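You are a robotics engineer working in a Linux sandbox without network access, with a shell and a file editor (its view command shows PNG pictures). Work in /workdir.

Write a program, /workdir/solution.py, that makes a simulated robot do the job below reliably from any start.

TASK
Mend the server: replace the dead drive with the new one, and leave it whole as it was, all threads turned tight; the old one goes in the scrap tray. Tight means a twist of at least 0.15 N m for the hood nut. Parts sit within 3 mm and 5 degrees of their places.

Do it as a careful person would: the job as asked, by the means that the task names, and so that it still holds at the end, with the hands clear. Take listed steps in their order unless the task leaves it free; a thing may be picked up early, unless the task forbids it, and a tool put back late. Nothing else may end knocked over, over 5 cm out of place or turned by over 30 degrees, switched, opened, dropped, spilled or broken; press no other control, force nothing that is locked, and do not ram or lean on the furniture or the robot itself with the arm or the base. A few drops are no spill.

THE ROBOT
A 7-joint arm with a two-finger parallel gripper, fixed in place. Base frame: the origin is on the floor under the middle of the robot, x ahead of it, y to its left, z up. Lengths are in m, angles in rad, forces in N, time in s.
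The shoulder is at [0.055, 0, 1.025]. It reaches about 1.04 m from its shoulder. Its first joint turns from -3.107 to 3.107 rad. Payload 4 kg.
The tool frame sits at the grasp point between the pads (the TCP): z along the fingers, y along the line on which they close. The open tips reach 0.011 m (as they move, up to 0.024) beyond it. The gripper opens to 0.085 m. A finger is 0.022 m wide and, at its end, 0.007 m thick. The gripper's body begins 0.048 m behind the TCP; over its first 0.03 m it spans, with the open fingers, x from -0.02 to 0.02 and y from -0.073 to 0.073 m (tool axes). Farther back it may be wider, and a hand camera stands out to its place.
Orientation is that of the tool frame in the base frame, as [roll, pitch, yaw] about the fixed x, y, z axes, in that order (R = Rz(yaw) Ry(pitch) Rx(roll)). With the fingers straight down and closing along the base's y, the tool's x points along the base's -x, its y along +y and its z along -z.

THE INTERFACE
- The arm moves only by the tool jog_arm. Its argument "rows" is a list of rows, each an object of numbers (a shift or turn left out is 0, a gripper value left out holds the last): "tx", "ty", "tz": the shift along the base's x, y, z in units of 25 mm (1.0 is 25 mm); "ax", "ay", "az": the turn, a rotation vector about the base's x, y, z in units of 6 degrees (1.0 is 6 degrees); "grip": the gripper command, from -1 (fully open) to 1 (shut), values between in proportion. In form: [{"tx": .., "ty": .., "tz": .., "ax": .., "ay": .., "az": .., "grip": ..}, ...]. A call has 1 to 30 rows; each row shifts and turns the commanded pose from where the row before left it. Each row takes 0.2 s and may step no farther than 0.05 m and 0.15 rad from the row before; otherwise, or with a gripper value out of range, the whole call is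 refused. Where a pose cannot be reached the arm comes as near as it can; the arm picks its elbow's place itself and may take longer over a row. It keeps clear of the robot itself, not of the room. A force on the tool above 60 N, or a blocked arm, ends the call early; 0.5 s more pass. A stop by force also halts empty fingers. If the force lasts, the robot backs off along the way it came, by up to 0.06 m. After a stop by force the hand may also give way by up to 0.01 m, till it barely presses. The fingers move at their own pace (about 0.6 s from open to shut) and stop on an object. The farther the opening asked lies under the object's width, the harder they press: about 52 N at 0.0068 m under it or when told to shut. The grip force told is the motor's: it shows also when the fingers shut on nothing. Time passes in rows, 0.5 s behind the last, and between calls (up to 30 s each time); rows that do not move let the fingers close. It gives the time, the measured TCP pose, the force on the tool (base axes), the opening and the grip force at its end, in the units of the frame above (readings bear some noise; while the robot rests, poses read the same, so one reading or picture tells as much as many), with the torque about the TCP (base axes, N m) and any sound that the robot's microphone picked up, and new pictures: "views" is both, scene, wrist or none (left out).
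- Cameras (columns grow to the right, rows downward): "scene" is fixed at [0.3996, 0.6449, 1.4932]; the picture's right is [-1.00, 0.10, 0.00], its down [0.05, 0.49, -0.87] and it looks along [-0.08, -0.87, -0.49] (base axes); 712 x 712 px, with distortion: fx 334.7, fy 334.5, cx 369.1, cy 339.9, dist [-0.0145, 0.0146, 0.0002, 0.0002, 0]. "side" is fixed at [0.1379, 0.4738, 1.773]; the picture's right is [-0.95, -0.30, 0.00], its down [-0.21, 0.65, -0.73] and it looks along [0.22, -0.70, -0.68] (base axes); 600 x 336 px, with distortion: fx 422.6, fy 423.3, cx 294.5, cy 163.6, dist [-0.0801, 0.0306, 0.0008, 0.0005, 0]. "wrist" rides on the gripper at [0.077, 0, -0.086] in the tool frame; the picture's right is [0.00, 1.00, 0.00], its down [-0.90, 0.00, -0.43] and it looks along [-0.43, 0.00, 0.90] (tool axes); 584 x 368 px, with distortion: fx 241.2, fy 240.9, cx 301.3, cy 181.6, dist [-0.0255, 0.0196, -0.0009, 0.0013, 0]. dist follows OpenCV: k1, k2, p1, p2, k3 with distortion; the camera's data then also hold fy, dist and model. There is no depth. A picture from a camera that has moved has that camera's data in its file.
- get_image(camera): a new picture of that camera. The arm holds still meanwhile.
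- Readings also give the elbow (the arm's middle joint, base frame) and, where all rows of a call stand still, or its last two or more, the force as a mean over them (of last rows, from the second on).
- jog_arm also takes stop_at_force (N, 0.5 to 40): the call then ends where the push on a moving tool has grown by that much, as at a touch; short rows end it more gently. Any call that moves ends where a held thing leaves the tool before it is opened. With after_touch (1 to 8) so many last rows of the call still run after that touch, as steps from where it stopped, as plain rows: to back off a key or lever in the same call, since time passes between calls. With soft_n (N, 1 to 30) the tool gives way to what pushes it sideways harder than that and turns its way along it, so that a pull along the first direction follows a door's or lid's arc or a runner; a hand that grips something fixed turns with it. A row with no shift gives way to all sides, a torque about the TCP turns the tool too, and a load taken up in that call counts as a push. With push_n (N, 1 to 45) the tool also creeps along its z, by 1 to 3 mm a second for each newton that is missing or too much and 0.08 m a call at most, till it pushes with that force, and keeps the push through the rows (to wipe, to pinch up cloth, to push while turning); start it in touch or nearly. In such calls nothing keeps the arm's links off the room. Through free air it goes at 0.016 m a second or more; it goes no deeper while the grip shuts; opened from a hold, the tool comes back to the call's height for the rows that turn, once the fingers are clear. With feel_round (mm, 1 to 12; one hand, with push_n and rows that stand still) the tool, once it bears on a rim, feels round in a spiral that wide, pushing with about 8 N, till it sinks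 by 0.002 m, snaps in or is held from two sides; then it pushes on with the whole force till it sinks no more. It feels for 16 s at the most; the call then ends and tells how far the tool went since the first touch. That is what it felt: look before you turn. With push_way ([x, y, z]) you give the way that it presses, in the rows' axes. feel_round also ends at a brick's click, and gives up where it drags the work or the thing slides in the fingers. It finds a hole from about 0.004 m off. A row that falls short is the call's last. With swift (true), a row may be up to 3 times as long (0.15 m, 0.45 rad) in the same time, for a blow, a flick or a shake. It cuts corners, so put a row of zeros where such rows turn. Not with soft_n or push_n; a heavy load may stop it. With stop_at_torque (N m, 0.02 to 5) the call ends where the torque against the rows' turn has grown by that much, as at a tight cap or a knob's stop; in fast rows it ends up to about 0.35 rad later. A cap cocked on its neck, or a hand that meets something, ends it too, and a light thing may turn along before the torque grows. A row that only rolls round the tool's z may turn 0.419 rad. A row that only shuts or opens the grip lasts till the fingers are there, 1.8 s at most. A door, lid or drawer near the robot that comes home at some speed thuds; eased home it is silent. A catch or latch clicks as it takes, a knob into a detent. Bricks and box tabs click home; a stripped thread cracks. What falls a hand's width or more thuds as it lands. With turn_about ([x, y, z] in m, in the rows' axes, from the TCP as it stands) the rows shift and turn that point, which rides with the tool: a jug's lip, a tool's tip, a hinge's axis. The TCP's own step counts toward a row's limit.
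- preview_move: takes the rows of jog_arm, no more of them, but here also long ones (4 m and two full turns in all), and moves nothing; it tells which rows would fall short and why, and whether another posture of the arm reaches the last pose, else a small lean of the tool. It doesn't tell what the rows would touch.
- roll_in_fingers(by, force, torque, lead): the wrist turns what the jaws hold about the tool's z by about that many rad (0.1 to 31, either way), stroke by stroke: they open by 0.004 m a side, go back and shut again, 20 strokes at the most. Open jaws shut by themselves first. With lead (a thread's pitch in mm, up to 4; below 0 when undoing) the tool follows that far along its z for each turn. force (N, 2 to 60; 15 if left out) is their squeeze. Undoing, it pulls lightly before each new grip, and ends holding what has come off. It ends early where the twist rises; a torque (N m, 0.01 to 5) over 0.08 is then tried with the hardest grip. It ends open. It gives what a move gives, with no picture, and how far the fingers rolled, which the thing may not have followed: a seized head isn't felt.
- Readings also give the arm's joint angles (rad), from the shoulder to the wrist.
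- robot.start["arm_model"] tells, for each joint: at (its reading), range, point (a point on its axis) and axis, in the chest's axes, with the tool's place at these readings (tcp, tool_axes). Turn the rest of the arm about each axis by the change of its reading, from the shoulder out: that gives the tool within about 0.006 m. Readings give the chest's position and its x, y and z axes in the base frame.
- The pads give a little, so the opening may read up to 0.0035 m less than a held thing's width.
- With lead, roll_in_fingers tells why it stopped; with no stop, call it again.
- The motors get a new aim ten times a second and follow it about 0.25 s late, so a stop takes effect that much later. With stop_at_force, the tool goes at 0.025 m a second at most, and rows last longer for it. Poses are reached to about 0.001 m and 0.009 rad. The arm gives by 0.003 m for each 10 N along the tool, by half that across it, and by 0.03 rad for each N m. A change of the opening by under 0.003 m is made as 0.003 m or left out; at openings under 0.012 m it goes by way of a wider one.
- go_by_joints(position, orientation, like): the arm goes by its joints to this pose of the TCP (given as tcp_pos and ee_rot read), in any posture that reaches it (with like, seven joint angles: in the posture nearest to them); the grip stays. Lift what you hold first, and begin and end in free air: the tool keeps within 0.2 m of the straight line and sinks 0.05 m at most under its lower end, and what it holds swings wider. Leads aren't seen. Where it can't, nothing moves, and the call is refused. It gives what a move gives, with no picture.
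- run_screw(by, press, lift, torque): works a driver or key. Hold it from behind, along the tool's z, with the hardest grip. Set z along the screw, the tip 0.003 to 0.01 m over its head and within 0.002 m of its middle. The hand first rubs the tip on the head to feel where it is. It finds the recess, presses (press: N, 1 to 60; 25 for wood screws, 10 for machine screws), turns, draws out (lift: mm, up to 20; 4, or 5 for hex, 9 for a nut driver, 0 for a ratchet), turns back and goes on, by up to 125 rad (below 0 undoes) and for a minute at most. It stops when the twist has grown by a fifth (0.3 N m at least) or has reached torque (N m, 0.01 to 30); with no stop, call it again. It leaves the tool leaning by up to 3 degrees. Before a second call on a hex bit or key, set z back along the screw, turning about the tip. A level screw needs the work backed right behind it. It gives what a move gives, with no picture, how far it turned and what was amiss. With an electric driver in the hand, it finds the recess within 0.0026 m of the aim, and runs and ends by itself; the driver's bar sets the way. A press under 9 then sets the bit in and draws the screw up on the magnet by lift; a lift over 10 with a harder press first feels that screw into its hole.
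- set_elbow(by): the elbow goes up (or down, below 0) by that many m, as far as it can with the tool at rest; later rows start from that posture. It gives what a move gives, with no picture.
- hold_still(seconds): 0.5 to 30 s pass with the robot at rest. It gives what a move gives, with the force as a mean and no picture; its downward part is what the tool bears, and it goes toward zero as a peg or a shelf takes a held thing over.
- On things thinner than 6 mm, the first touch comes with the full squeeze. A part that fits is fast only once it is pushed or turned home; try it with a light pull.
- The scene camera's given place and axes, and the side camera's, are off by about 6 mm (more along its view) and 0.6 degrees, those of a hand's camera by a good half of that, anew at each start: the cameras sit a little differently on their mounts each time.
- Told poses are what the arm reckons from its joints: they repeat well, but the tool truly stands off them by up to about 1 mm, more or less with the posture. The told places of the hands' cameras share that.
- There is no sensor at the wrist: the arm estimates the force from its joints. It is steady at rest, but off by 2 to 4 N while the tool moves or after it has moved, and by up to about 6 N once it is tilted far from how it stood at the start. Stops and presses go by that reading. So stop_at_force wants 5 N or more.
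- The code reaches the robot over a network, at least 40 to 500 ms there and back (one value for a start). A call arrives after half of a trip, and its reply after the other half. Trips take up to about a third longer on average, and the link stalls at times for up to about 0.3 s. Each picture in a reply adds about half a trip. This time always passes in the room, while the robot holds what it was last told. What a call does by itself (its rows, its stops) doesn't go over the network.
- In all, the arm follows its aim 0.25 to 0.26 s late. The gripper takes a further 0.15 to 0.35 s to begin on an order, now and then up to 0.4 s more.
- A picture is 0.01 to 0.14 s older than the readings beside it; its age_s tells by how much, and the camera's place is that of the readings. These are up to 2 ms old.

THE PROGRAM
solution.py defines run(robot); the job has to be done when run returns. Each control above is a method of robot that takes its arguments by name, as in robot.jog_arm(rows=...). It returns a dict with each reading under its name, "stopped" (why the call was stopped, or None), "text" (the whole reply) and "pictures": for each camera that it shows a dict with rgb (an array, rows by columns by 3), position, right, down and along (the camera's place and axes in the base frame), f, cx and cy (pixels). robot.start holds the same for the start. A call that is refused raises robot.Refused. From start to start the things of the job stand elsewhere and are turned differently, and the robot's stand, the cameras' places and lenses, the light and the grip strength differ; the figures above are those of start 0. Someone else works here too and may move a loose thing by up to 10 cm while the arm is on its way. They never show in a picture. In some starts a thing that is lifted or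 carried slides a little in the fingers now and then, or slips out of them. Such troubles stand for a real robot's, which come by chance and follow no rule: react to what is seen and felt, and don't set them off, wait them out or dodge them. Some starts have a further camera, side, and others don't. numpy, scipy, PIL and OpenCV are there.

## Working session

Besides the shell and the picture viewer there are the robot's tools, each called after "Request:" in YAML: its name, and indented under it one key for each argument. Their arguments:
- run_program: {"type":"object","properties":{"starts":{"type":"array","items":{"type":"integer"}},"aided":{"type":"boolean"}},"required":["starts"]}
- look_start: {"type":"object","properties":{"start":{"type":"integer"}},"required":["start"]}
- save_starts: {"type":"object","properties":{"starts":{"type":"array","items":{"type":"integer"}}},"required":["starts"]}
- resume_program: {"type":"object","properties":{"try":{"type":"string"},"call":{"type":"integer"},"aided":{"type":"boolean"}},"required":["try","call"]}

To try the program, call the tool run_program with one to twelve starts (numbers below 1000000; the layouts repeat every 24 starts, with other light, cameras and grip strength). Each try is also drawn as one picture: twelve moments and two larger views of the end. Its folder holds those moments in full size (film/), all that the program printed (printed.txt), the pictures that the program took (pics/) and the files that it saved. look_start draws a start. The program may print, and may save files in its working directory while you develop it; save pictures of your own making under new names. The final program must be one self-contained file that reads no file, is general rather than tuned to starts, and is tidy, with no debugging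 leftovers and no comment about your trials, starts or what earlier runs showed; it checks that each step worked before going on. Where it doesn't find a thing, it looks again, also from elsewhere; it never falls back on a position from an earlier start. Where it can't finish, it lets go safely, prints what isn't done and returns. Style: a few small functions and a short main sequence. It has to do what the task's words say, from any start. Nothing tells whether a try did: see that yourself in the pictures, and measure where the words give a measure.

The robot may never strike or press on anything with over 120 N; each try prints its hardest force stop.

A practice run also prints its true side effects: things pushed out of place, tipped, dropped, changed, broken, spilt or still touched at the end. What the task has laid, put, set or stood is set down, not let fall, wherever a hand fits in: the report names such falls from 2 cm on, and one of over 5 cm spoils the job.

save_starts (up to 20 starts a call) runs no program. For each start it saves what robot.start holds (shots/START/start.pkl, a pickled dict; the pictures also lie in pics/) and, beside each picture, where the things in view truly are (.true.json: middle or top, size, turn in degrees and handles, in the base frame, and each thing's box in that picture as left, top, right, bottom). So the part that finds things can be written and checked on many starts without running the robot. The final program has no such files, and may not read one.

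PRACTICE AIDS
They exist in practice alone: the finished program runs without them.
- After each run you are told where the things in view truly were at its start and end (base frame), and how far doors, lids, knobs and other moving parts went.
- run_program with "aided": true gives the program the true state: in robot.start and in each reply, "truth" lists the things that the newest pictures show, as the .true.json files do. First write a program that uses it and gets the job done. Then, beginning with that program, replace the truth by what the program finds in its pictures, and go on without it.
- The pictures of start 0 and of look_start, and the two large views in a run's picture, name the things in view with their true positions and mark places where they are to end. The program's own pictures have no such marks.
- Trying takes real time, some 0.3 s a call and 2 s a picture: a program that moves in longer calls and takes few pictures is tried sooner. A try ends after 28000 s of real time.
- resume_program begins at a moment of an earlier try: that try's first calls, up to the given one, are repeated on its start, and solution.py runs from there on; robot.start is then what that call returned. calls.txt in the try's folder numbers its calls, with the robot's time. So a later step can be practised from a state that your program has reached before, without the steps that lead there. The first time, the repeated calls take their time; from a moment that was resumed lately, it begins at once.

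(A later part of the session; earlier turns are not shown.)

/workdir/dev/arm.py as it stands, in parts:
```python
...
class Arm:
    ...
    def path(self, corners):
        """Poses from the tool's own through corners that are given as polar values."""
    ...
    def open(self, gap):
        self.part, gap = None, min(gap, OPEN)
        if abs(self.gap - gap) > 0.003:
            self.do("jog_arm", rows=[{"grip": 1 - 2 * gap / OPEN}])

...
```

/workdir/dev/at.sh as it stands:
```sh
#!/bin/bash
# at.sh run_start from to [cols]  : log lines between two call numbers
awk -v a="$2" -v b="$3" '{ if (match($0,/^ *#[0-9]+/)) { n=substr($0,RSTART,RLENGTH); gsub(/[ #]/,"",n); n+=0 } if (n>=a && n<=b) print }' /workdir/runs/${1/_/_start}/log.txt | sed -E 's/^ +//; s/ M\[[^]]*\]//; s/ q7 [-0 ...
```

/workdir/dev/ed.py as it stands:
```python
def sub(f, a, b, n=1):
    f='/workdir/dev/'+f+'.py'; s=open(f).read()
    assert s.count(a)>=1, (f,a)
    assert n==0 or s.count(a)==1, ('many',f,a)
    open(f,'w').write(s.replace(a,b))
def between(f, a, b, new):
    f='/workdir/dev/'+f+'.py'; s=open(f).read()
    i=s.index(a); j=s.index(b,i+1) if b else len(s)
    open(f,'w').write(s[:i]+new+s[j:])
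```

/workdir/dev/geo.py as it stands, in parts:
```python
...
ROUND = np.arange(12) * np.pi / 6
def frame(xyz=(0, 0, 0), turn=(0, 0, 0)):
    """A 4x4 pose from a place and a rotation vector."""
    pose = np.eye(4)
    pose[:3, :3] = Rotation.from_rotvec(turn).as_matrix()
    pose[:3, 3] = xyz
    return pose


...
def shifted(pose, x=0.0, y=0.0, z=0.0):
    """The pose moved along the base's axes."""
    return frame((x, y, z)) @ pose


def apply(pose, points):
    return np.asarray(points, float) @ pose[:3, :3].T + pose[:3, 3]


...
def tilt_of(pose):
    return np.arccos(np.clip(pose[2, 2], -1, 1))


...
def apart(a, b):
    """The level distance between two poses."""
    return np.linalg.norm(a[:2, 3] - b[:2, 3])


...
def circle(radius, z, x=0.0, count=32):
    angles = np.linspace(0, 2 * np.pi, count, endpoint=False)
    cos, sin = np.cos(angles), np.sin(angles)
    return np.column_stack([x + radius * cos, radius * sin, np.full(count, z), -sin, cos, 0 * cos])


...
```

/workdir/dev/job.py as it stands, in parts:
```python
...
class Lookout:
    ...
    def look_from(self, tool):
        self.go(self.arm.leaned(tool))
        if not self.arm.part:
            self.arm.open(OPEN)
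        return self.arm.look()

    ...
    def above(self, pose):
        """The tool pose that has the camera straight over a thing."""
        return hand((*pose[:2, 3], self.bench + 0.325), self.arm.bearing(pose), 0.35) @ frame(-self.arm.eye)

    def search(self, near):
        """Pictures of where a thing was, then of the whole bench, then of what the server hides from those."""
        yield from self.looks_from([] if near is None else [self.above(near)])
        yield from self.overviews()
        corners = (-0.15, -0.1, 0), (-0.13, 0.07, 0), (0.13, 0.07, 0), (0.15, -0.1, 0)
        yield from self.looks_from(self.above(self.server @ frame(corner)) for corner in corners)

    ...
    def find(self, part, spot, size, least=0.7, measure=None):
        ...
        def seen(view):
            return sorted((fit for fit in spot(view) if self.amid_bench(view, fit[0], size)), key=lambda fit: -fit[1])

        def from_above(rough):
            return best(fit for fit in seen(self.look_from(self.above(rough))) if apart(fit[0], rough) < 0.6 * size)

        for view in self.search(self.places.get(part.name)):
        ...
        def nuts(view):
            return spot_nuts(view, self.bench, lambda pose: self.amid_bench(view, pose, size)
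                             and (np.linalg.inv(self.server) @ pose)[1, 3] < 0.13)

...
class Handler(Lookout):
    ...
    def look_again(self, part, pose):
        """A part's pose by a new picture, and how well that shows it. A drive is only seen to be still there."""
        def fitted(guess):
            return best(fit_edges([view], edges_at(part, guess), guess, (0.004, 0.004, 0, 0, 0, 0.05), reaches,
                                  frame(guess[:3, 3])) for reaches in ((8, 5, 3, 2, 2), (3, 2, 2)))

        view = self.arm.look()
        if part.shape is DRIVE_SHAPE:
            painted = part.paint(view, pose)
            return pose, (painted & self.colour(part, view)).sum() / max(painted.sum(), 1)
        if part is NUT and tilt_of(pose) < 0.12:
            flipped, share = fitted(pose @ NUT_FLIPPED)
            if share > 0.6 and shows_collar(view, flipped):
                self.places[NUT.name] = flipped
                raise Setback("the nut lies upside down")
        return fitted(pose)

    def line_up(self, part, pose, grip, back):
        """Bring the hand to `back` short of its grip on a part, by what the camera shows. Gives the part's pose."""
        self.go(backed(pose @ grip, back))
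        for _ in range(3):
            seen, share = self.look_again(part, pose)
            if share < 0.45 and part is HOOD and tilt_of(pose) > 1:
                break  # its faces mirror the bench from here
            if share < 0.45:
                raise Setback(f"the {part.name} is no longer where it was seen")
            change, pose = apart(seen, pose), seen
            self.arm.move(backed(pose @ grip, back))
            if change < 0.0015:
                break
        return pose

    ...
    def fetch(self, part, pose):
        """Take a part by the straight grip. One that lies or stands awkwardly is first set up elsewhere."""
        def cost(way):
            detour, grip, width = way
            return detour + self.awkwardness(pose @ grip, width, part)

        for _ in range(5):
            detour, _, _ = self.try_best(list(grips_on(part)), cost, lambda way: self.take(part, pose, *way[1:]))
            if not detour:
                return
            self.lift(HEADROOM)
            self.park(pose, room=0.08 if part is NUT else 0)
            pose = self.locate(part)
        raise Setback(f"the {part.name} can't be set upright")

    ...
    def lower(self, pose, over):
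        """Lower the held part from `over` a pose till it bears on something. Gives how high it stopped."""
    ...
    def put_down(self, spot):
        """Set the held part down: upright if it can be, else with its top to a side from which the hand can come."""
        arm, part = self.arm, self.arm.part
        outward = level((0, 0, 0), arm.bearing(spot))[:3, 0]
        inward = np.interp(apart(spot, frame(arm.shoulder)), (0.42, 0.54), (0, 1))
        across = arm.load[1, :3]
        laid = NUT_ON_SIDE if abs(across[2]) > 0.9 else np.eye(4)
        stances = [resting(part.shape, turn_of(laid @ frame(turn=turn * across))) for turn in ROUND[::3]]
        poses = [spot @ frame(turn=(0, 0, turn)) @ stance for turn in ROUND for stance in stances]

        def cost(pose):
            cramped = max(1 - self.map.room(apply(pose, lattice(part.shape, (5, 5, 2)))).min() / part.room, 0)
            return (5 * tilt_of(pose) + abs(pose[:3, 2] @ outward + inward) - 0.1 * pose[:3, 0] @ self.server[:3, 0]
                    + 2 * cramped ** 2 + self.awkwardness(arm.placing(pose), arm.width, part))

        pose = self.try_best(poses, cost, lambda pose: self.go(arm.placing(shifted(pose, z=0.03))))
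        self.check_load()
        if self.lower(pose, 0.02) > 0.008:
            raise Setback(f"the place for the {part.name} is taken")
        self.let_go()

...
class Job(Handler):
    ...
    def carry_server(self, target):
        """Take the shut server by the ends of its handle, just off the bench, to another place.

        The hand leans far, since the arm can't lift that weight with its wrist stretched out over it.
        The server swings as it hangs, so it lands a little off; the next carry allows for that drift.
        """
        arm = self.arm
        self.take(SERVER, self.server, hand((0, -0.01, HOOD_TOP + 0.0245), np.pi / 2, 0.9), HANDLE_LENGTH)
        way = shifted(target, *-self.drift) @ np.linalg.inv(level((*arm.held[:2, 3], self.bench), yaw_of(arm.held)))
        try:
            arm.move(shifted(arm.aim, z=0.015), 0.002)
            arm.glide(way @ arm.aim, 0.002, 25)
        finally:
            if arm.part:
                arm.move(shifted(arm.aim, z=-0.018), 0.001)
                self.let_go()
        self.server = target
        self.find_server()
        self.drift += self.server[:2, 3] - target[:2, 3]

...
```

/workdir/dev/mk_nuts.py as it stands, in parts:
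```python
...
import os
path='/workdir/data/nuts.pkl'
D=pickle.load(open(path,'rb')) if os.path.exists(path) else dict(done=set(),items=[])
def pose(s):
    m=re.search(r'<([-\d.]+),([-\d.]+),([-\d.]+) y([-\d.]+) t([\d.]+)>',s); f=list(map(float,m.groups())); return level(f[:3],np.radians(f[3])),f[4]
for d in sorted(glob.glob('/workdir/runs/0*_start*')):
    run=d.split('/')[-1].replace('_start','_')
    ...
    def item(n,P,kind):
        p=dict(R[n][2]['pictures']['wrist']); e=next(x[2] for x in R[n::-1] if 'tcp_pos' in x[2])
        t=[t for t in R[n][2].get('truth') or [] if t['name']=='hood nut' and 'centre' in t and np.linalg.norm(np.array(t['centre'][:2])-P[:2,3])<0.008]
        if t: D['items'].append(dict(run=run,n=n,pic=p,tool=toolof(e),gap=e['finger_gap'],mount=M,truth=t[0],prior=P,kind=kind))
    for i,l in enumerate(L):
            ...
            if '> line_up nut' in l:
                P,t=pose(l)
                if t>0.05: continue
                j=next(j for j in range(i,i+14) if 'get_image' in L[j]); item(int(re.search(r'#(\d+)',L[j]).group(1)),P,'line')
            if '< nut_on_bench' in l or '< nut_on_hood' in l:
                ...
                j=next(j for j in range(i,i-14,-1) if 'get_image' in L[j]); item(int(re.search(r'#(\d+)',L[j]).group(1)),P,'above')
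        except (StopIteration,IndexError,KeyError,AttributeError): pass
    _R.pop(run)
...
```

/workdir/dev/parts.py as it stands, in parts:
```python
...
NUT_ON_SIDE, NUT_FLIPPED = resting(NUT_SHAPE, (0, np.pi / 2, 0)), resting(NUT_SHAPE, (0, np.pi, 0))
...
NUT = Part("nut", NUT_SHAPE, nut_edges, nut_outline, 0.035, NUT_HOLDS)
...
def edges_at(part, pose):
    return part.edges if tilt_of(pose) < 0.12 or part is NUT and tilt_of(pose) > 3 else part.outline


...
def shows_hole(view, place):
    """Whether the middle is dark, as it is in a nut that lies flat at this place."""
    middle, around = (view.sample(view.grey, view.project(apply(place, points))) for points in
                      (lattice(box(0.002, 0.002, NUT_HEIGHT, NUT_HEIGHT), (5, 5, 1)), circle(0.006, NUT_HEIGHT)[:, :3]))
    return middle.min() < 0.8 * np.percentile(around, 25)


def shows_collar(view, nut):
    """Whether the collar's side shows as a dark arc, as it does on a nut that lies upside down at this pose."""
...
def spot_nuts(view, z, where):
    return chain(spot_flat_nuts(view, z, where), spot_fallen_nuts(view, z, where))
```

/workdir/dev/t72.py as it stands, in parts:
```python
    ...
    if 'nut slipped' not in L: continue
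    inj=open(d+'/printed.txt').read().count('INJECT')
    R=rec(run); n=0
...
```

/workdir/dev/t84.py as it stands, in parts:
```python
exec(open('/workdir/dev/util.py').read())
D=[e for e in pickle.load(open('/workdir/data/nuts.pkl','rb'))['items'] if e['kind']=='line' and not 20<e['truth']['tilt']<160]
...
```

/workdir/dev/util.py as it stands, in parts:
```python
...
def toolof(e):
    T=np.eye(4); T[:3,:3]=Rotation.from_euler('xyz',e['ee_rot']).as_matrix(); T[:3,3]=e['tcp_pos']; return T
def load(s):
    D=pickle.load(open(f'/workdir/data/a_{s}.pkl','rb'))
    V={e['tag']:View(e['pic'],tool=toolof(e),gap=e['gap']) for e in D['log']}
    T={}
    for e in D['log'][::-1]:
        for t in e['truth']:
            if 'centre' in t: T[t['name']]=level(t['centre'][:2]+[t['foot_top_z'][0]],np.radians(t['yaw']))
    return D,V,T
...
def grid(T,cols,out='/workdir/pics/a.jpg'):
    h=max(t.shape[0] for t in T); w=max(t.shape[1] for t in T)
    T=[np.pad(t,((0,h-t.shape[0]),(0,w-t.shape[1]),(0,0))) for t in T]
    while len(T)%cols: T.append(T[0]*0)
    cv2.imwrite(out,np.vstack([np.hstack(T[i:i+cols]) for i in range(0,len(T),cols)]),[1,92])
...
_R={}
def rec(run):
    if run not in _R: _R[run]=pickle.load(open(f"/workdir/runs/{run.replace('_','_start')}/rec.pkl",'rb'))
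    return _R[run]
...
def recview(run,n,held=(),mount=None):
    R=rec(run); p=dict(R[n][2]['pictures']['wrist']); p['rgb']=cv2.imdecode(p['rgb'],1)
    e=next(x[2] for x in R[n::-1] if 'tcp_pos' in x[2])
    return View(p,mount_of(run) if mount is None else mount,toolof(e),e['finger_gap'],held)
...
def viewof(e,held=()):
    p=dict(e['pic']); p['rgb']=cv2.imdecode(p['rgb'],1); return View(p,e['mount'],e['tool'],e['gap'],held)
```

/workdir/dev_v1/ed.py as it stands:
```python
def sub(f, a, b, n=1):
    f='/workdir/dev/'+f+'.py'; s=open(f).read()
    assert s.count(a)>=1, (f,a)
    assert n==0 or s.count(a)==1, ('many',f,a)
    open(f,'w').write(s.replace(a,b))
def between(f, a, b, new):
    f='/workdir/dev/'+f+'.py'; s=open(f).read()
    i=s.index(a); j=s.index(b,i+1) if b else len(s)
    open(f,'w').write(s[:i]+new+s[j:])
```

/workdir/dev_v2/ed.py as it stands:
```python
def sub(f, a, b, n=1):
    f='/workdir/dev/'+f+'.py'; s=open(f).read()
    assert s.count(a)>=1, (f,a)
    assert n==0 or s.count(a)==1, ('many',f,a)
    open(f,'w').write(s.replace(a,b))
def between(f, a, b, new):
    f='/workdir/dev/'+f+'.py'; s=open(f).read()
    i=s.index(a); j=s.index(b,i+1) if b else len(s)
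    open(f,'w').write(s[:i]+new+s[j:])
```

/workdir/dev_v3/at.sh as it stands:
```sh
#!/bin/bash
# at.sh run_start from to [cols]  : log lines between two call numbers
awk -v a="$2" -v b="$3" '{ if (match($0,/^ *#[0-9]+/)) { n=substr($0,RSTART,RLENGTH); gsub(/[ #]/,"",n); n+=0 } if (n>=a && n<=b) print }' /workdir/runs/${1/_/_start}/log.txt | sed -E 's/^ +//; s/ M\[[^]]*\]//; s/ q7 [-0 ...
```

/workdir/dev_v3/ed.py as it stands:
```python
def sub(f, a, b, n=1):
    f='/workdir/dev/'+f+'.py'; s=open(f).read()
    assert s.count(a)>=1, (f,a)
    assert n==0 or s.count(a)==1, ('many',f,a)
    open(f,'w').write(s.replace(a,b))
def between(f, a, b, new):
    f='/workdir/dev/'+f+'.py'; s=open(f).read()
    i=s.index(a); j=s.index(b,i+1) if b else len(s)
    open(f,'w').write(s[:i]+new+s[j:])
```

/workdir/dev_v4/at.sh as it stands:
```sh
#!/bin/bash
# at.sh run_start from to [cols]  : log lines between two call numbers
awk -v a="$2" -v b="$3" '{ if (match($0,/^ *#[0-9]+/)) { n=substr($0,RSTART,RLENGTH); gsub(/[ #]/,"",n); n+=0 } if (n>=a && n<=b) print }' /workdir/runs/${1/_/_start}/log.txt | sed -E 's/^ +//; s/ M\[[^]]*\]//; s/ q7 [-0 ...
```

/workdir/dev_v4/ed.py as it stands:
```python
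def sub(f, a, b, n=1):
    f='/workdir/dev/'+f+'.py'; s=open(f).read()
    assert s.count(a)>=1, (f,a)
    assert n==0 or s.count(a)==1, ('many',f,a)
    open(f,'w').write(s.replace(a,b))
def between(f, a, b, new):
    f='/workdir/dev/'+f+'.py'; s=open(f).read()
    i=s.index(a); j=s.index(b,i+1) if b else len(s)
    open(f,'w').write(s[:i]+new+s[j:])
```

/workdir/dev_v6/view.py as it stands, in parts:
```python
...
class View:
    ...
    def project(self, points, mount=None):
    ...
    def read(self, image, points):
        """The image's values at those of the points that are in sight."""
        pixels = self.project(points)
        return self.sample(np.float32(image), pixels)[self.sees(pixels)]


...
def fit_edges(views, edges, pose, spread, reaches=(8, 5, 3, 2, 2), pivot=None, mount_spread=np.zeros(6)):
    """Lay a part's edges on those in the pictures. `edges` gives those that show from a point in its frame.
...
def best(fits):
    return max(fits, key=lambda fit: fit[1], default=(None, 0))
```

View /workdir/pics/a.jpg

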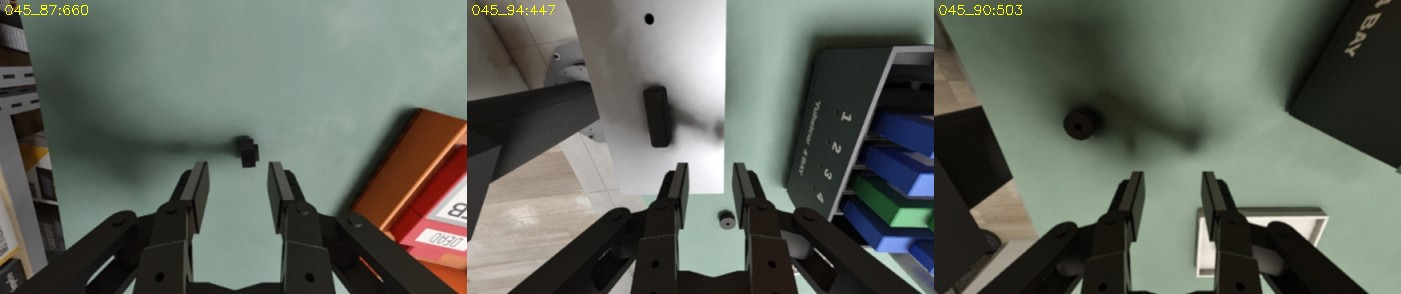

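```bash
cd /workdir && dev/at.sh 045_87 628 657 130 | grep -v "^#.* x[0-9]" | head -50; dev/at.sh 045_95 575 640 130 | grep -v "^#.* x[0-9]" | head -70
```

```text
#628 t1656 grip=0.12  p[0.3619,-0.5232,0.9579] F[-0.5,-1.5,-1.5] gap 0.038 gf 0.2 
> line_up server <0.3823,-0.5601,0.7403 y-138.9 t0.000> <0.0640,0.0000,0.1575 y90.0 t0.000> 0.0350
#631 get_image 
best (<0.3822,-0.5604,0.7403 y-138.8 t0.000>,0.8182)
< line_up <0.3822,-0.5604,0.7403 y-138.8 t0.000>
< over_stud <0.3340,-0.6025,0.8978 y-48.8 t0.000>
> nut_height 0.0640
#633 get_image 
> find_nut
> nut_on_hood
#636 t1665 grip=-1.00  p[0.3613,-0.5234,0.958] F[0.6,-2.6,-1.8] gap 0.0852 gf 0.1 
#637 get_image 
best (None,0)
> nut_on_bench 0.0220 0.6500
> find nut _ 0.0220 0.6500
#640 get_image 
#643 get_image 
best (None,0)
#646 get_image 
best (None,0)
#649 get_image 
best (None,0)
#652 get_image 
#655 get_image 
best (<0.6518,-0.2207,0.7403 y0.0 t0.000>,0.6667)
< find <0.6518,-0.2207,0.7403 y0.0 t0.000>
< nut_on_bench <0.6518,-0.2207,0.7403 y0.0 t0.000>
< find_nut <0.6518,-0.2207,0.7403 y0.0 t0.000>
> fetch nut <0.6518,-0.2207,0.7403 y0.0 t0.000>
> try_best ((11.9840,<0.0052,0.0000,-0.0141 y180.0 t0.150>,0.0214),(11.6848,<0.0083,0.0000,-0.0149 y180.0 t0.299>,0.0214),(11.3856
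> take nut <0.6518,-0.2207,0.7403 y0.0 t0.000> <0.0000,0.0000,0.0253 y-30.0 t0.000> 0.0214
#656 t1699 grip=0.12  p[0.6121,-0.2033,0.9581] F[-1.3,-2.7,-1.6] gap 0.038 gf 0.0 
> line_up nut <0.6518,-0.2207,0.7403 y0.0 t0.000> <0.0000,0.0000,0.0253 y-30.0 t0.000> 0.0350
#576 get_image 
#579 get_image 
best (None,0)
#582 get_image 
best (None,0)
#585 get_image 
#588 get_image 
best (<0.3735,-0.2963,0.7403 y0.0 t0.000>,0.3800)
#591 get_image 
best (<0.3738,-0.2978,0.7403 y0.0 t0.000>,0.4600)
#594 get_image 
best (<0.3730,-0.2966,0.7403 y0.0 t0.000>,0.4000)
#597 get_image 
#600 get_image 
best (None,0)
#603 get_image 
best (None,0)
#606 get_image 
#609 get_image 
#612 get_image 
best (None,0)
! find the nut is not to be seen
> nut_on_bench 0.1100 0.7000
> find nut _ 0.1100 0.7000
#615 get_image 
#618 get_image 
best (None,0)
#621 get_image 
best (None,0)
#624 get_image 
best (None,0)
#627 get_image 
#630 get_image 
best (<0.3793,-0.3033,0.7510 y136.1 t1.571>,0.7166)
< find <0.3793,-0.3033,0.7510 y136.1 t1.571>
< nut_on_bench <0.3793,-0.3033,0.7510 y136.1 t1.571>
< find_nut <0.3793,-0.3033,0.7510 y136.1 t1.571>
> fetch nut <0.3793,-0.3033,0.7510 y136.1 t1.571>
> try_best ((11.9840,<0.0052,0.0000,-0.0141 y180.0 t0.150>,0.0214),(11.6848,<0.0083,0.0000,-0.0149 y180.0 t0.299>,0.0214),(11.3856
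> take nut <0.3793,-0.3033,0.7510 y136.1 t1.571> <-0.0133,-0.0000,0.0273 y180.0 t0.598> 0.0214
#631 t1680 grip=0.12  p[0.3379,-0.2634,0.9576] F[0.9,-0.7,1.4] gap 0.0372 gf 0.0 
> line_up nut <0.3793,-0.3033,0.7510 y136.1 t1.571> <-0.0133,-0.0000,0.0273 y180.0 t0.598> 0.0350
! line_up the arm can't get to a place
> take nut <0.3793,-0.3033,0.7510 y136.1 t1.571> <-0.0150,-0.0000,0.0264 y180.0 t0.748> 0.0214
> line_up nut <0.3793,-0.3033,0.7510 y136.1 t1.571> <-0.0150,-0.0000,0.0264 y180.0 t0.748> 0.0350
! line_up the arm can't get to a place
> take nut <0.3793,-0.3033,0.7510 y136.1 t1.571> <-0.0163,-0.0000,0.0249 y180.0 t0.898> 0.0214
> line_up nut <0.3793,-0.3033,0.7510 y136.1 t1.571> <-0.0163,-0.0000,0.0249 y180.0 t0.898> 0.0350
! line_up the arm can't get to a place
> take nut <0.3793,-0.3033,0.7510 y136.1 t1.571> <-0.0169,-0.0000,0.0229 y180.0 t1.047> 0.0214
> line_up nut <0.3793,-0.3033,0.7510 y136.1 t1.571> <-0.0169,-0.0000,0.0229 y180.0 t1.047> 0.0350
```

```bash
cd /workdir && cat > dev/t85.py <<'EOF'
exec(open('/workdir/dev/util.py').read())
T=[]
for run,n,c in (('045_87',655,(0.652,-0.2205,0.75)),('045_87',660,(0.652,-0.2205,0.75)),('045_87',703,(0.652,-0.2205,0.75)),('045_95',588,(0.3793,-0.3033,0.75)),('045_95',591,(0.3793,-0.3033,0.75)),('045_95',630,(0.3793,-0.3033,0.75))):
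    R=rec(run); n=next(i for i in range(n,len(R)) if R[i][2]['pictures']); v=recview(run,n); u,w=v.project([c])[0].round().astype(int)
    im=np.pad(v.rgb,((60,60),(60,60),(0,0)))[w+60-36:w+60+36,u+60-36:u+60+36]
    im=cv2.resize(np.clip(255*(im/255)**0.7,0,255)[:,:,::-1].astype(np.uint8),None,fx=3,fy=3,interpolation=cv2.INTER_CUBIC)
    cv2.putText(im,f"{run} {n}",(2,12),0,0.4,(0,255,255)); T.append(im)
    near=lambda p: np.linalg.norm(p[:2,3]-c[:2])<0.02
    print(run,n,[(round(float(s),2),np.round(p[:3,3],4).tolist(),round(float(tilt_of(p)),1)) for p,s in spot_nuts(v,0.7403,near)],[ (t['centre'],t['tilt']) for t in R[n][2]['truth'] if 'nut' in t['name'] and 'centre' in t])
grid(T,6)
EOF
rm -f pics/a.jpg; python3 dev/t85.py
```

```text
045_87 655 [(0.67, [0.6517, -0.2207, 0.7403], 0.0), (0.53, [0.6464, -0.2329, 0.751], 1.6), (0.66, [0.6466, -0.233, 0.751], 1.6), (0.71, [0.6465, -0.2329, 0.751], 1.6)] [([0.431, -0.519, 0.878], 0), ([0.649, -0.228, 0.751], 90)]
045_87 660 [(0.23, [0.6524, -0.2225, 0.7403], 0.0)] [([0.431, -0.519, 0.878], 0), ([0.649, -0.228, 0.751], 90)]
045_87 707 [(0.5, [0.6539, -0.2201, 0.7403], 0.0), (0.39, [0.6483, -0.2264, 0.7403], 0.0), (0.34, [0.6488, -0.2172, 0.751], 1.6), (0.35, [0.6529, -0.2191, 0.751], 1.6)] [([0.431, -0.519, 0.878], 0), ([0.649, -0.228, 0.751], 90)]
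045_95 588 [(0.4, [0.3739, -0.2934, 0.7403], 0.0), (0.7, [0.3796, -0.3031, 0.751], 1.6), (0.71, [0.3796, -0.3031, 0.751], 1.6), (0.75, [0.3797, -0.3031, 0.751], 1.6)] [([0.374, -0.299, 0.751], 90), ([0.49, -0.473, 0.878], 0)]
045_95 591 [(0.42, [0.3739, -0.2978, 0.7403], 0.0), (0.67, [0.3798, -0.3029, 0.751], 1.6), (0.73, [0.3798, -0.3029, 0.751], 1.6), (0.71, [0.3797, -0.3029, 0.751], 1.6)] [([0.374, -0.299, 0.751], 90), ([0.49, -0.473, 0.878], 0)]
045_95 630 [(0.44, [0.3727, -0.2971, 0.7403], 0.0), (0.67, [0.3794, -0.3033, 0.751], 1.6), (0.71, [0.3794, -0.3034, 0.751], 1.6), (0.72, [0.3794, -0.3033, 0.751], 1.6)] [([0.374, -0.299, 0.751], 90), ([0.49, -0.473, 0.878], 0)]
```

View /workdir/pics/a.jpg

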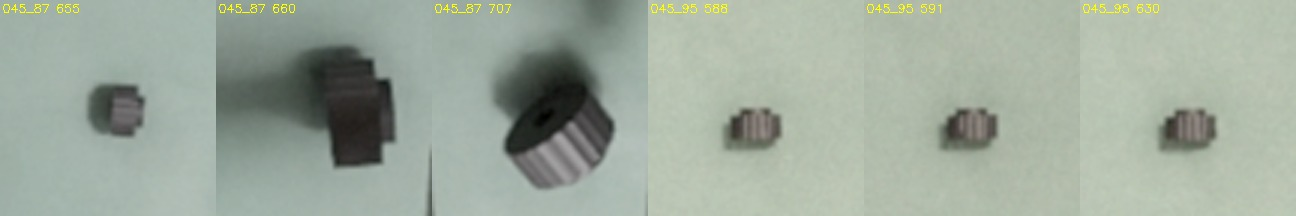

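```bash
cd /workdir && python3 - <<'EOF'
s=open('/workdir/dev/mk_nuts.py').read()
s=s.replace("""                P,t=pose(l)
                if t>0.05: continue
                j=next(j for j in range(i,i+14)""","""                P,t=pose(l)
                j=next(j for j in range(i,i+14)""").replace("<0.008]","<0.014]").replace("prior=P,kind=kind)","prior=P,kind=kind,ptilt=tt)").replace("P,t=pose(l)","P,t=pose(l); tt=t")
s=s.replace("j=next(j for j in range(i,i+14) if 'get_image' in L[j]);","j=next(j for j in range(i,i+14) if 'get_image' in L[j]); assert not any('! ' in x for x in L[i:j]);").replace("AttributeError)","AttributeError,AssertionError)")
open('/workdir/dev/mk_nuts.py','w').write(s)
EOF
rm data/nuts.pkl; python3 dev/mk_nuts.py; cat > dev/t86.py <<'EOF'
exec(open('/workdir/dev/util.py').read())
D=[e for e in pickle.load(open('/workdir/data/nuts.pkl','rb'))['items'] if e['kind']=='line']
def fitted(v,g,piv,turn=0.05): return best(fit_edges([v],edges_at(NUT,g),g,(0.004,0.004,0,0,0,turn),r,piv) for r in ((8,5,3,2,2),(3,2,2)))
rng=np.random.default_rng(0); R=[]
for e in D:
    v=viewof(e); t=np.array(e['truth']['centre']); tilt=e['truth']['tilt']; z=e['truth']['foot_top_z'][0]
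    z=0.7403 if abs(z-0.74)<0.003 else z+0.0003
    a=rng.uniform(0,6.28); place=frame((t[0]+0.004*np.cos(a),t[1]+0.004*np.sin(a),z))
    piv=[shifted(place,x,y) for x,y in ((0,0),*circle(0.004,0,count=4)[:,:2])]
    up=best(fitted(v,p,p) for p in piv); fl=best(fitted(v,p@NUT_FLIPPED,p) for p in piv)
    sd=best(fitted(v,p@frame(turn=(0,0,turn))@NUT_ON_SIDE,p,0.3) for p in piv for turn in ROUND)
    err=[1000*np.linalg.norm(apply(x[0],(0,0,0.0063))[:2]-t[:2]) for x in (up,fl,sd)]
    R.append((round(tilt/90),up[1],fl[1],sd[1],shows_collar(v,fl[0]),*err,shows_hole(v,up[0])))
    if R[-1][0]==1 or sd[1]>max(up[1],fl[1])-0.1: print(e['run'],e['n'],np.round(R[-1],2))
R=np.array(R)
for k in range(3): print(k,(R[:,0]==k).sum()); print(np.percentile(R[R[:,0]==k],[0,5,50,95,100],axis=0).round(2))
EOF
timeout 560 python3 dev/t86.py
```

```text
Counter({('above', 0): 106, ('line', 0): 100, ('line', 90): 75, ('above', 180): 23, ('line', 180): 22, ('above', 90): 2})
023_45 453 [0.   0.83 0.47 0.75 0.   0.59 1.45 1.68 1.  ]
030_24 179 [1.   0.55 0.51 0.72 0.   1.67 3.85 2.15 0.  ]
030_24 461 [1.   0.56 0.56 0.78 0.   0.41 1.03 2.47 0.  ]
030_24 504 [1.   0.39 0.37 0.6  0.   0.9  9.83 5.06 1.  ]
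030_24 546 [1.   0.64 0.61 0.62 0.   0.57 2.5  2.57 0.  ]
030_28 179 [1.   0.5  0.48 0.66 0.   2.38 1.12 5.75 0.  ]
030_28 221 [1.   0.52 0.52 0.62 0.   4.04 3.34 0.29 1.  ]
030_28 248 [1.   0.47 0.38 0.67 0.   3.87 0.17 3.87 1.  ]
030_28 526 [1.   0.47 0.47 0.75 0.   1.67 5.53 6.61 0.  ]
030_28 569 [1.   0.55 0.53 0.75 0.   2.67 3.69 1.8  0.  ]
030_28 604 [1.   0.58 0.52 0.69 1.   3.18 0.85 3.52 0.  ]
030_28 653 [1.   0.64 0.45 0.65 1.   4.01 3.39 1.8  1.  ]
030_28 716 [0.   0.76 0.38 0.78 0.   0.95 1.36 1.03 1.  ]
030_35 181 [1.   0.56 0.54 0.64 0.   0.83 1.44 4.67 0.  ]
030_35 393 [1.   0.52 0.39 0.62 0.   0.65 4.91 4.38 1.  ]
030_35 422 [1.   0.53 0.53 0.69 1.   1.12 2.83 1.09 0.  ]
031_28 214 [0.   0.78 0.44 0.71 0.   0.91 1.27 1.06 1.  ]
031_28 252 [0.   0.69 0.36 0.66 0.   1.18 1.55 1.03 1.  ]
031_30 189 [0.   0.74 0.38 0.66 0.   0.48 2.86 4.17 1.  ]
031_30 220 [0.   0.79 0.55 0.72 0.   0.63 2.05 2.03 1.  ]
031_30 500 [0.   0.76 0.53 0.72 0.   0.29 1.82 0.97 1.  ]
031_30 549 [0.   0.78 0.41 0.69 0.   0.7  1.07 1.22 1.  ]
031_30 712 [0.   0.74 0.48 0.66 0.   0.64 1.55 1.38 1.  ]
031_34 411 [0.   0.76 0.47 0.69 0.   0.8  0.92 0.58 1.  ]
031_34 450 [0.   0.72 0.42 0.75 0.   0.74 0.83 0.65 1.  ]
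031_41 363 [1.   0.47 0.43 0.59 1.   1.77 3.48 3.93 0.  ]
032_26 197 [ 1.    0.42  0.39  0.56  0.   12.92  1.67  1.06  0.  ]
032_26 246 [1.   0.35 0.52 0.72 0.   1.23 4.74 1.18 0.  ]
032_26 294 [1.   0.33 0.38 0.58 0.   3.48 2.15 1.71 1.  ]
032_28 197 [1.   0.37 0.42 0.62 0.   5.   1.39 1.6  0.  ]
032_28 229 [1.   0.46 0.5  0.59 0.   2.74 1.26 2.96 0.  ]
032_28 269 [1.   0.36 0.28 0.62 0.   5.86 6.66 3.21 0.  ]
032_28 298 [1.   0.42 0.45 0.59 0.   3.08 6.66 4.75 0.  ]
032_28 337 [1.   0.62 0.54 0.78 0.   3.72 3.01 1.14 0.  ]
032_28 370 [1.   0.4  0.5  0.75 1.   4.51 1.15 1.21 1.  ]
032_32 197 [1.   0.36 0.28 0.57 0.   4.16 1.75 2.17 0.  ]
032_32 254 [1.   0.33 0.31 0.71 0.   2.07 4.96 2.02 1.  ]
032_32 283 [1.   0.46 0.5  0.69 0.   1.73 2.06 1.61 0.  ]
032_32 322 [1.   0.73 0.48 0.66 1.   3.04 1.83 2.19 1.  ]
032_41 197 [1.   0.42 0.36 0.92 0.   3.17 3.1  1.47 0.  ]
032_41 229 [1.   0.58 0.54 0.69 0.   3.59 5.33 0.7  0.  ]
032_41 256 [1.   0.34 0.38 0.66 0.   2.57 3.26 5.83 1.  ]
033_26 196 [1.   0.28 0.41 0.64 0.   6.02 0.73 1.35 0.  ]
033_26 245 [1.   0.32 0.45 0.75 0.   2.21 4.39 0.56 0.  ]
033_26 293 [1.   0.37 0.44 0.57 0.   4.31 1.45 2.55 0.  ]
033_28 197 [ 1.    0.4   0.38  0.58  1.   10.51  7.34  3.55  0.  ]
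033_28 228 [1.   0.58 0.58 0.59 0.   6.03 6.09 5.3  0.  ]
033_28 268 [1.   0.31 0.36 0.7  0.   1.57 1.1  2.27 1.  ]
033_28 297 [1.   0.54 0.57 0.67 0.   3.19 3.58 3.97 0.  ]
033_28 336 [1.   0.59 0.45 0.69 0.   4.21 0.97 0.69 1.  ]
033_32 196 [1.   0.33 0.3  0.58 0.   3.06 4.06 1.27 1.  ]
033_32 253 [1.   0.33 0.29 0.68 0.   1.3  4.91 2.15 1.  ]
033_32 282 [1.   0.71 0.67 0.67 0.   2.02 2.34 3.7  0.  ]
033_32 321 [1.   0.61 0.55 0.75 0.   1.6  1.18 1.58 0.  ]
033_41 196 [1.   0.43 0.38 0.5  0.   6.96 1.15 5.24 0.  ]
033_41 245 [1.   0.37 0.31 0.5  1.   6.47 5.35 4.52 0.  ]
033_41 277 [1.   0.79 0.64 0.69 0.   5.85 6.02 0.31 0.  ]
033_41 303 [1.   0.39 0.33 0.66 0.   5.09 7.79 8.28 1.  ]
033_41 332 [1.   0.46 0.4  0.56 0.   3.04 6.47 0.27 0.  ]
034_26 177 [1.   0.54 0.55 0.59 0.   2.89 1.52 2.43 0.  ]
034_26 227 [1.   0.59 0.55 0.62 0.   7.84 6.87 5.87 1.  ]
034_26 262 [1.   0.36 0.31 0.59 0.   3.59 1.98 9.22 1.  ]
034_28 178 [1.   0.42 0.48 0.59 0.   5.9  6.95 0.45 1.  ]
034_28 218 [1.   0.31 0.38 0.59 0.   9.85 2.04 3.01 0.  ]
034_28 277 [1.   0.42 0.31 0.62 0.   2.27 0.27 1.2  1.  ]
034_28 306 [1.   0.54 0.53 0.75 0.   3.16 5.58 4.97 0.  ]
034_28 346 [ 1.    0.31  0.34  0.76  1.    0.5  10.37  1.45  1.  ]
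034_28 375 [1.   0.67 0.67 0.61 0.   5.08 3.83 4.15 0.  ]
034_32 178 [1.   0.58 0.64 0.62 1.   2.51 2.62 3.4  0.  ]
034_32 218 [ 1.    0.44  0.34  0.57  0.   10.09  6.4   2.29  1.  ]
034_32 275 [1.   0.36 0.3  0.58 0.   5.72 0.57 6.05 0.  ]
034_32 304 [1.   0.57 0.56 0.56 0.   2.76 3.49 4.81 0.  ]
034_32 343 [1.   0.65 0.6  0.75 0.   1.41 0.81 1.2  0.  ]
034_41 176 [1.   0.58 0.58 0.69 0.   1.26 2.6  4.99 0.  ]
034_41 216 [1.   0.42 0.41 0.69 0.   1.47 0.48 1.29 0.  ]
034_41 271 [ 1.    0.42  0.44  0.52  0.   11.68  7.88  2.9   0.  ]
034_41 304 [1.   0.5  0.39 0.47 0.   2.49 2.69 4.74 0.  ]
034_41 331 [1.   0.37 0.3  0.66 0.   2.98 9.77 5.37 1.  ]
036_76 798 [0.   0.79 0.45 0.75 0.   1.53 0.62 0.33 1.  ]
036_76 909 [0.   0.81 0.47 0.72 0.   1.06 1.9  2.07 1.  ]
036_76 955 [2.   0.47 0.73 0.72 1.   4.28 0.9  2.27 1.  ]
036_76 985 [2.   0.78 0.77 0.71 1.   2.22 1.01 1.29 1.  ]
036_76 1123 [1.   0.47 0.47 0.72 1.   3.21 5.36 3.03 0.  ]
036_76 1163 [1.   0.47 0.35 0.72 0.   0.99 4.69 2.25 0.  ]
044_52 267 [0.   0.85 0.42 0.78 0.   0.22 1.74 4.09 1.  ]
045_87 601 [1.   0.44 0.38 0.59 0.   3.36 4.55 0.37 1.  ]
045_87 660 [1.   0.5  0.36 0.59 0.   6.84 6.5  4.81 0.  ]
045_87 707 [1.   0.5  0.58 0.62 0.   2.77 2.32 0.92 0.  ]
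045_87 759 [1.   0.56 0.54 0.84 0.   3.08 5.01 1.38 0.  ]
045_88 530 [0.   0.83 0.44 0.79 0.   0.25 1.38 1.34 1.  ]
045_92 501 [0.   0.74 0.41 0.7  0.   1.01 2.47 2.54 1.  ]
045_95 641 [1.   0.54 0.53 0.69 0.   4.87 4.42 3.5  1.  ]
045_95 670 [1.   0.47 0.47 0.62 1.   5.67 2.77 1.13 1.  ]
0 100
[[0.   0.67 0.33 0.44 0.   0.1  0.4  0.25 1.  ]
 [0.   0.73 0.38 0.5  0.   0.21 0.85 0.62 1.  ]
 [0.   0.88 0.5  0.64 0.   0.73 1.67 1.67 1.  ]
 [0.   0.94 0.63 0.75 0.   1.29 2.87 4.51 1.  ]
 [0.   0.97 0.66 0.79 1.   1.78 6.06 9.28 1.  ]]
1 75
[[ 1.    0.28  0.28  0.47  0.    0.41  0.17  0.27  0.  ]
 [ 1.    0.32  0.3   0.54  0.    0.77  0.68  0.42  0.  ]
 [ 1.    0.47  0.45  0.64  0.    3.08  3.34  2.43  0.  ]
 [ 1.    0.65  0.62  0.77  1.    9.92  7.82  5.93  1.  ]
 [ 1.    0.79  0.67  0.92  1.   12.92 10.37  9.22  1.  ]]
2 22
[[2.   0.47 0.73 0.56 1.   0.71 0.14 0.34 1.  ]
 [2.   0.78 0.77 0.56 1.   0.73 0.23 0.83 1.  ]
 [2.   0.94 0.89 0.62 1.   1.64 0.81 1.5  1.  ]
 [2.   0.97 0.95 0.75 1.   3.69 1.81 5.01 1.  ]
 [2.   0.97 0.97 0.75 1.   4.28 2.6  5.14 1.  ]]
```

```bash
cd /workdir && cat > /tmp/e.py <<'EOF'
import sys; sys.path.insert(0,'/workdir/dev')
from ed import *
sub('job','if share > 0.6 and shows_collar','if share > 0.65 and shows_collar')
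sub('job','''            return best(fit for fit in seen(self.look_from(self.above(rough))) if apart(fit[0], rough) < 0.6 * size)
''','''            fits = seen(self.look_from(self.above(rough)))
            return best(fit for fit in fits if apart(fit[0], rough) < 0.01 + size / 2)
''')
sub('job','if self.lower(pose, 0.02) > 0.008:','if self.lower(pose, 0.02) > 0.012:')
EOF
python3 /tmp/e.py; for s in 93 94 88 95; do echo == $s; grep -n "> carry_server\|< find <\|server case\|> put_server_back\|> bring_server" runs/045_start$s/log.txt | awk '/bring_server/{a=6} /put_server_back/{a=100} a>0{print; a--}' | sed -E 's/^[0-9]+: +//; s/; server hood.*//' | cut -c1-110 | awk '!/TRUTH/{if(t)print t; t=""; print} /TRUTH/{t=$0} END{if(t)print t}' | head -24; done
```

```text
== 93
83:> bring_server_near
< find <0.5680,-0.4861,0.8235 y47.1 t0.000>
> carry_server <0.5300,-0.4500,0.7405 y-132.9 t0.000>
TRUTH server case [0.534, -0.454, 0.811] y-133.0 t0
911:> put_server_back
< find <0.5359,-0.4554,0.8235 y47.6 t0.000>
> carry_server <0.5680,-0.4861,0.7405 y-132.9 t0.000>
TRUTH server case [0.563, -0.479, 0.811] y-133.0 t0
< find <0.5638,-0.4797,0.8235 y47.4 t0.000>
> carry_server <0.5680,-0.4861,0.7405 y-132.9 t0.000>
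TRUTH server case [0.564, -0.484, 0.811] y-133.0 t0
< find <0.5647,-0.4844,0.8235 y47.2 t0.000>
> carry_server <0.5680,-0.4861,0.7405 y-132.9 t0.000>
TRUTH server case [0.571, -0.488, 0.811] y-133.0 t0
< find <0.5715,-0.4884,0.8235 y47.3 t0.000>
== 94
87:> bring_server_near
< find <0.4998,-0.4951,0.8234 y35.6 t0.000>
> carry_server <0.4900,-0.4800,0.7404 y-144.4 t0.000>
TRUTH server case [0.495, -0.489, 0.814] y-144.0 t5
139:> bring_server_near
< find <0.4987,-0.4932,0.8234 y35.6 t0.000>
> carry_server <0.4800,-0.4900,0.7404 y-144.4 t0.000>
TRUTH server case [0.47, -0.476, 0.812] y-144.0 t1
979:> put_server_back
< find <0.4696,-0.4738,0.8234 y35.8 t0.000>
> carry_server <0.4998,-0.4951,0.7404 y-144.4 t0.000>
TRUTH server case [0.499, -0.498, 0.811] y-145.0 t0
< find <0.4998,-0.4972,0.8234 y35.2 t0.000>
== 88
85:> bring_server_near
< find <0.4328,-0.5540,0.8233 y51.4 t0.000>
> carry_server <0.4050,-0.5400,0.7403 y-128.6 t0.000>
TRUTH server case [0.406, -0.54, 0.811] y-129.0 t0
859:> put_server_back
< find <0.4066,-0.5395,0.8233 y51.1 t0.000>
> carry_server <0.4328,-0.5540,0.7403 y-128.6 t0.000>
TRUTH server case [0.431, -0.555, 0.811] y-129.0 t0
< find <0.4323,-0.5541,0.8233 y51.1 t0.000>
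== 95
86:> bring_server_near
< find <0.4751,-0.5551,0.8233 y43.4 t0.000>
> carry_server <0.4450,-0.5200,0.7403 y-136.6 t0.000>
TRUTH server case [0.444, -0.517, 0.812] y-137.0 t1
1088:> put_server_back
< find <0.4428,-0.5167,0.8233 y42.4 t0.000>
> carry_server <0.4751,-0.5551,0.7403 y-136.6 t0.000>
TRUTH server case [0.474, -0.558, 0.811] y-136.0 t0
< find <0.4746,-0.5578,0.8233 y43.4 t0.000>
> carry_server <0.4751,-0.5551,0.7403 y-136.6 t0.000>
TRUTH server case [0.475, -0.555, 0.811] y-136.0 t0
< find <0.4746,-0.5555,0.8233 y43.7 t0.000>
```

```bash
cd /workdir && cat > /tmp/e.py <<'EOF'
import sys; sys.path.insert(0,'/workdir/dev')
from ed import *
sub('job','self.drift += self.server[:2, 3] - target[:2, 3]','self.drift += 0.7 * (self.server[:2, 3] - target[:2, 3])')
sub('job','''        for _ in range(3):
            if self.home is None or''','''        for _ in range(5):
            if self.home is None or''')
EOF
python3 /tmp/e.py; cat > dev/t87.py <<'EOF'
exec(open('/workdir/dev/util.py').read())
import os
for d in sorted(glob.glob('/workdir/runs/0*_start*')):
    run=d.split('/')[-1].replace('_start','_')
    if run<'017' or not os.path.exists(d+'/rec.pkl') or not os.path.exists(d+'/log.txt'): continue
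    L=open(d+'/log.txt').read(); inj='INJECT' in open(d+'/printed.txt').read()
    if 'the nut slipped' not in L: continue
    R=rec(run); lines=L.split('\n')
    for i,l in enumerate(lines):
        if '! ' in l and 'the nut slipped' in l:
            n=next(int(m.group(1)) for x in lines[i::-1] if (m:=re.search(r'#(\d+) t',x)))
            tcp=np.array(R[n][2]['tcp_pos']); lean=tilt_of(toolof(R[n][2])@frame(turn=(np.pi,0,0)))
            def nuts(k): return [t for t in R[k][2].get('truth') or [] if t['name']=='hood nut' and 'centre' in t]
            before=next((nuts(k) for k in range(n-2,0,-1) if len(nuts(k))==2),[])
            other=max(before,key=lambda t:np.linalg.norm(np.array(t['centre'])-R[k0][2]['tcp_pos'])) if before and (k0:=next(k for k in range(n-2,0,-1) if len(nuts(k))==2 and 'tcp_pos' in R[k][2])) else None
            after=[t for k in range(n+3,min(n+28,len(R))) for t in nuts(k) if other is None or np.linalg.norm(np.array(t['centre'])-other['centre'])>0.01]
            a=after[-1] if after else None
            print(run,'I' if inj else 'R',n,'h',round(tcp[2]-0.765,2),'lean',round(lean,1),'r',round(np.hypot(tcp[0]-0.055,tcp[1]),2),'->',None if a is None else (round(np.linalg.norm(np.array(a['centre'][:2])-tcp[:2]),2),a['centre'][2],a['tilt']))
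    _R.pop(run)
EOF
timeout 560 python3 dev/t87.py | sed 's/np.float64//g'
```

```text
021_37 R 130 h 0.16 lean 0.0 r 0.64 -> ((0.06), 0.746, 180)
022_48 I 85 h 0.16 lean 0.0 r 0.5 -> ((0.05), 0.746, 180)
022_48 I 136 h 0.16 lean 0.0 r 0.56 -> ((0.0), 0.746, 0)
022_50 I 85 h 0.16 lean 0.0 r 0.51 -> ((0.01), 0.746, 0)
022_50 I 136 h 0.16 lean 0.0 r 0.59 -> ((0.0), 0.746, 0)
022_52 I 87 h 0.16 lean 0.0 r 0.54 -> ((0.05), 0.746, 0)
022_52 I 138 h 0.16 lean 0.0 r 0.63 -> ((0.03), 0.751, 90)
022_54 I 85 h 0.16 lean 0.0 r 0.45 -> None
022_54 I 137 h 0.16 lean 0.0 r 0.5 -> None
022_56 I 87 h 0.16 lean 0.0 r 0.53 -> None
022_56 I 139 h 0.16 lean 0.0 r 0.48 -> None
022_57 I 86 h 0.16 lean 0.0 r 0.52 -> ((0.0), 0.746, 0)
022_57 I 137 h 0.16 lean 0.0 r 0.46 -> ((0.01), 0.746, 0)
022_58 I 94 h 0.13 lean 0.0 r 0.53 -> ((0.19), 0.751, 90)
022_58 I 145 h 0.16 lean 0.0 r 0.51 -> ((0.13), 0.746, 0)
022_59 I 86 h 0.16 lean 0.0 r 0.54 -> ((0.0), 0.746, 0)
022_59 I 137 h 0.16 lean 0.0 r 0.56 -> ((0.0), 0.878, 0)
022_61 I 86 h 0.16 lean 0.0 r 0.51 -> ((0.03), 0.746, 0)
022_61 I 137 h 0.16 lean 0.0 r 0.64 -> ((0.05), 0.746, 0)
022_65 I 85 h 0.16 lean 0.0 r 0.6 -> ((0.01), 0.746, 0)
022_65 I 136 h 0.16 lean 0.0 r 0.5 -> ((0.01), 0.746, 0)
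022_66 I 86 h 0.16 lean 0.0 r 0.52 -> ((0.01), 0.746, 0)
022_66 I 137 h 0.16 lean 0.0 r 0.54 -> ((0.01), 0.881, 29)
022_67 I 85 h 0.16 lean 0.0 r 0.55 -> ((0.01), 0.746, 0)
022_67 I 136 h 0.16 lean 0.0 r 0.5 -> ((0.0), 0.746, 0)
024_51 I 172 h 0.13 lean 0.0 r 0.54 -> ((0.0), 0.746, 0)
024_58 I 95 h 0.16 lean 0.0 r 0.53 -> ((0.09), 0.746, 0)
029_35 I 164 h 0.11 lean 0.0 r 0.45 -> ((0.0), 0.746, 0)
030_24 R 556 h 0.17 lean 0.4 r 0.42 -> ((0.06), 0.746, 180)
030_33 R 117 h 0.16 lean 0.0 r 0.54 -> ((0.0), 0.746, 0)
031_26 I 206 h 0.13 lean 0.0 r 0.51 -> ((0.0), 0.746, 0)
031_26 I 240 h 0.17 lean 0.0 r 0.56 -> ((0.0), 0.746, 0)
031_26 I 286 h 0.17 lean 0.0 r 0.61 -> None
031_26 I 324 h 0.17 lean 0.0 r 0.63 -> ((0.04), 0.914, 1)
031_26 I 354 h 0.16 lean 0.0 r 0.56 -> ((0.0), 0.746, 0)
031_26 I 390 h 0.16 lean 0.0 r 0.56 -> ((0.0), 0.746, 0)
031_26 I 432 h 0.17 lean 0.0 r 0.6 -> ((0.12), 0.878, 0)
031_26 I 458 h 0.17 lean 0.0 r 0.64 -> None
031_28 I 227 h 0.16 lean 0.0 r 0.57 -> ((0.05), 0.751, 90)
031_28 I 260 h 0.17 lean 0.0 r 0.6 -> None
031_28 I 363 h 0.17 lean 0.0 r 0.57 -> ((0.04), 0.746, 0)
031_28 I 426 h 0.16 lean 0.0 r 0.44 -> None
031_28 I 463 h 0.17 lean 0.0 r 0.6 -> ((0.15), 0.913, 180)
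031_28 I 495 h 0.16 lean 0.0 r 0.58 -> ((0.01), 0.751, 90)
031_30 I 202 h 0.17 lean 0.0 r 0.55 -> ((0.14), 0.913, 0)
031_30 I 232 h 0.17 lean 0.0 r 0.52 -> None
031_30 I 273 h 0.16 lean 0.0 r 0.48 -> None
031_30 I 463 h 0.16 lean 0.0 r 0.47 -> ((0.03), 0.746, 0)
031_30 I 512 h 0.16 lean 0.0 r 0.45 -> ((0.01), 0.746, 0)
031_30 I 557 h 0.17 lean 0.0 r 0.51 -> ((0.04), 0.746, 0)
031_30 I 625 h 0.16 lean 0.0 r 0.46 -> ((0.01), 0.746, 0)
031_30 I 720 h 0.17 lean 0.0 r 0.54 -> None
031_32 I 203 h 0.17 lean 0.0 r 0.52 -> ((0.11), 0.878, 180)
031_32 I 229 h 0.17 lean 0.0 r 0.63 -> ((0.11), 0.913, 180)
031_32 I 264 h 0.14 lean 0.0 r 0.43 -> ((0.07), 0.746, 180)
031_32 I 297 h 0.17 lean 0.0 r 0.6 -> ((0.09), 0.746, 0)
031_32 I 370 h 0.14 lean 0.0 r 0.5 -> ((0.02), 0.746, 180)
031_32 I 436 h 0.16 lean 0.0 r 0.46 -> ((0.01), 0.746, 0)
031_32 I 474 h 0.16 lean 0.0 r 0.53 -> ((0.11), 0.746, 0)
031_32 I 507 h 0.16 lean 0.0 r 0.52 -> None
031_34 I 206 h 0.16 lean 0.0 r 0.52 -> ((0.22), 0.746, 180)
031_34 I 239 h 0.16 lean 0.0 r 0.54 -> None
031_34 I 277 h 0.16 lean 0.0 r 0.5 -> None
031_34 I 310 h 0.16 lean 0.0 r 0.54 -> ((0.0), 0.746, 180)
031_34 I 353 h 0.15 lean 0.0 r 0.53 -> ((0.02), 0.746, 180)
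031_34 I 386 h 0.16 lean 0.0 r 0.52 -> ((0.0), 0.746, 0)
031_34 I 425 h 0.17 lean 0.0 r 0.58 -> ((0.08), 0.746, 0)
031_34 I 458 h 0.17 lean 0.0 r 0.62 -> None
031_41 I 228 h 0.16 lean 0.0 r 0.43 -> ((0.01), 0.746, 0)
031_41 I 261 h 0.17 lean 0.0 r 0.5 -> ((0.0), 0.746, 0)
031_41 I 301 h 0.15 lean 0.0 r 0.54 -> ((0.0), 0.746, 0)
031_41 I 334 h 0.16 lean 0.0 r 0.54 -> ((0.12), 0.751, 90)
031_41 I 407 h 0.13 lean 0.0 r 0.55 -> ((0.01), 0.746, 0)
031_41 I 440 h 0.16 lean 0.0 r 0.55 -> ((0.0), 0.746, 0)
031_41 I 478 h 0.17 lean 0.0 r 0.59 -> ((0.11), 0.878, 0)
031_41 I 504 h 0.17 lean 0.0 r 0.56 -> None
036_76 R 917 h 0.16 lean 0.0 r 0.6 -> ((0.16), 0.746, 180)
045_86 R 193 h 0.13 lean 0.0 r 0.63 -> ((0.0), 0.746, 0)
045_86 R 699 h 0.16 lean 0.0 r 0.54 -> ((0.06), 0.746, 180)
045_86 R 835 h 0.17 lean 0.5 r 0.6 -> None
045_86 R 975 h 0.17 lean 0.6 r 0.53 -> ((0.04), 0.746, 0)
045_86 R 1021 h 0.16 lean 0.0 r 0.49 -> None
045_87 R 471 h 0.16 lean 0.0 r 0.59 -> ((0.22), 0.751, 90)
045_87 R 610 h 0.17 lean 0.9 r 0.45 -> ((0.36), 0.751, 90)
045_87 R 724 h 0.14 lean 0.0 r 0.66 -> ((0.05), 0.883, 90)
045_87 R 769 h 0.16 lean 0.7 r 0.51 -> ((0.17), 0.746, 180)
045_95 R 148 h 0.16 lean 0.0 r 0.58 -> ((0.14), 0.751, 90)
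```

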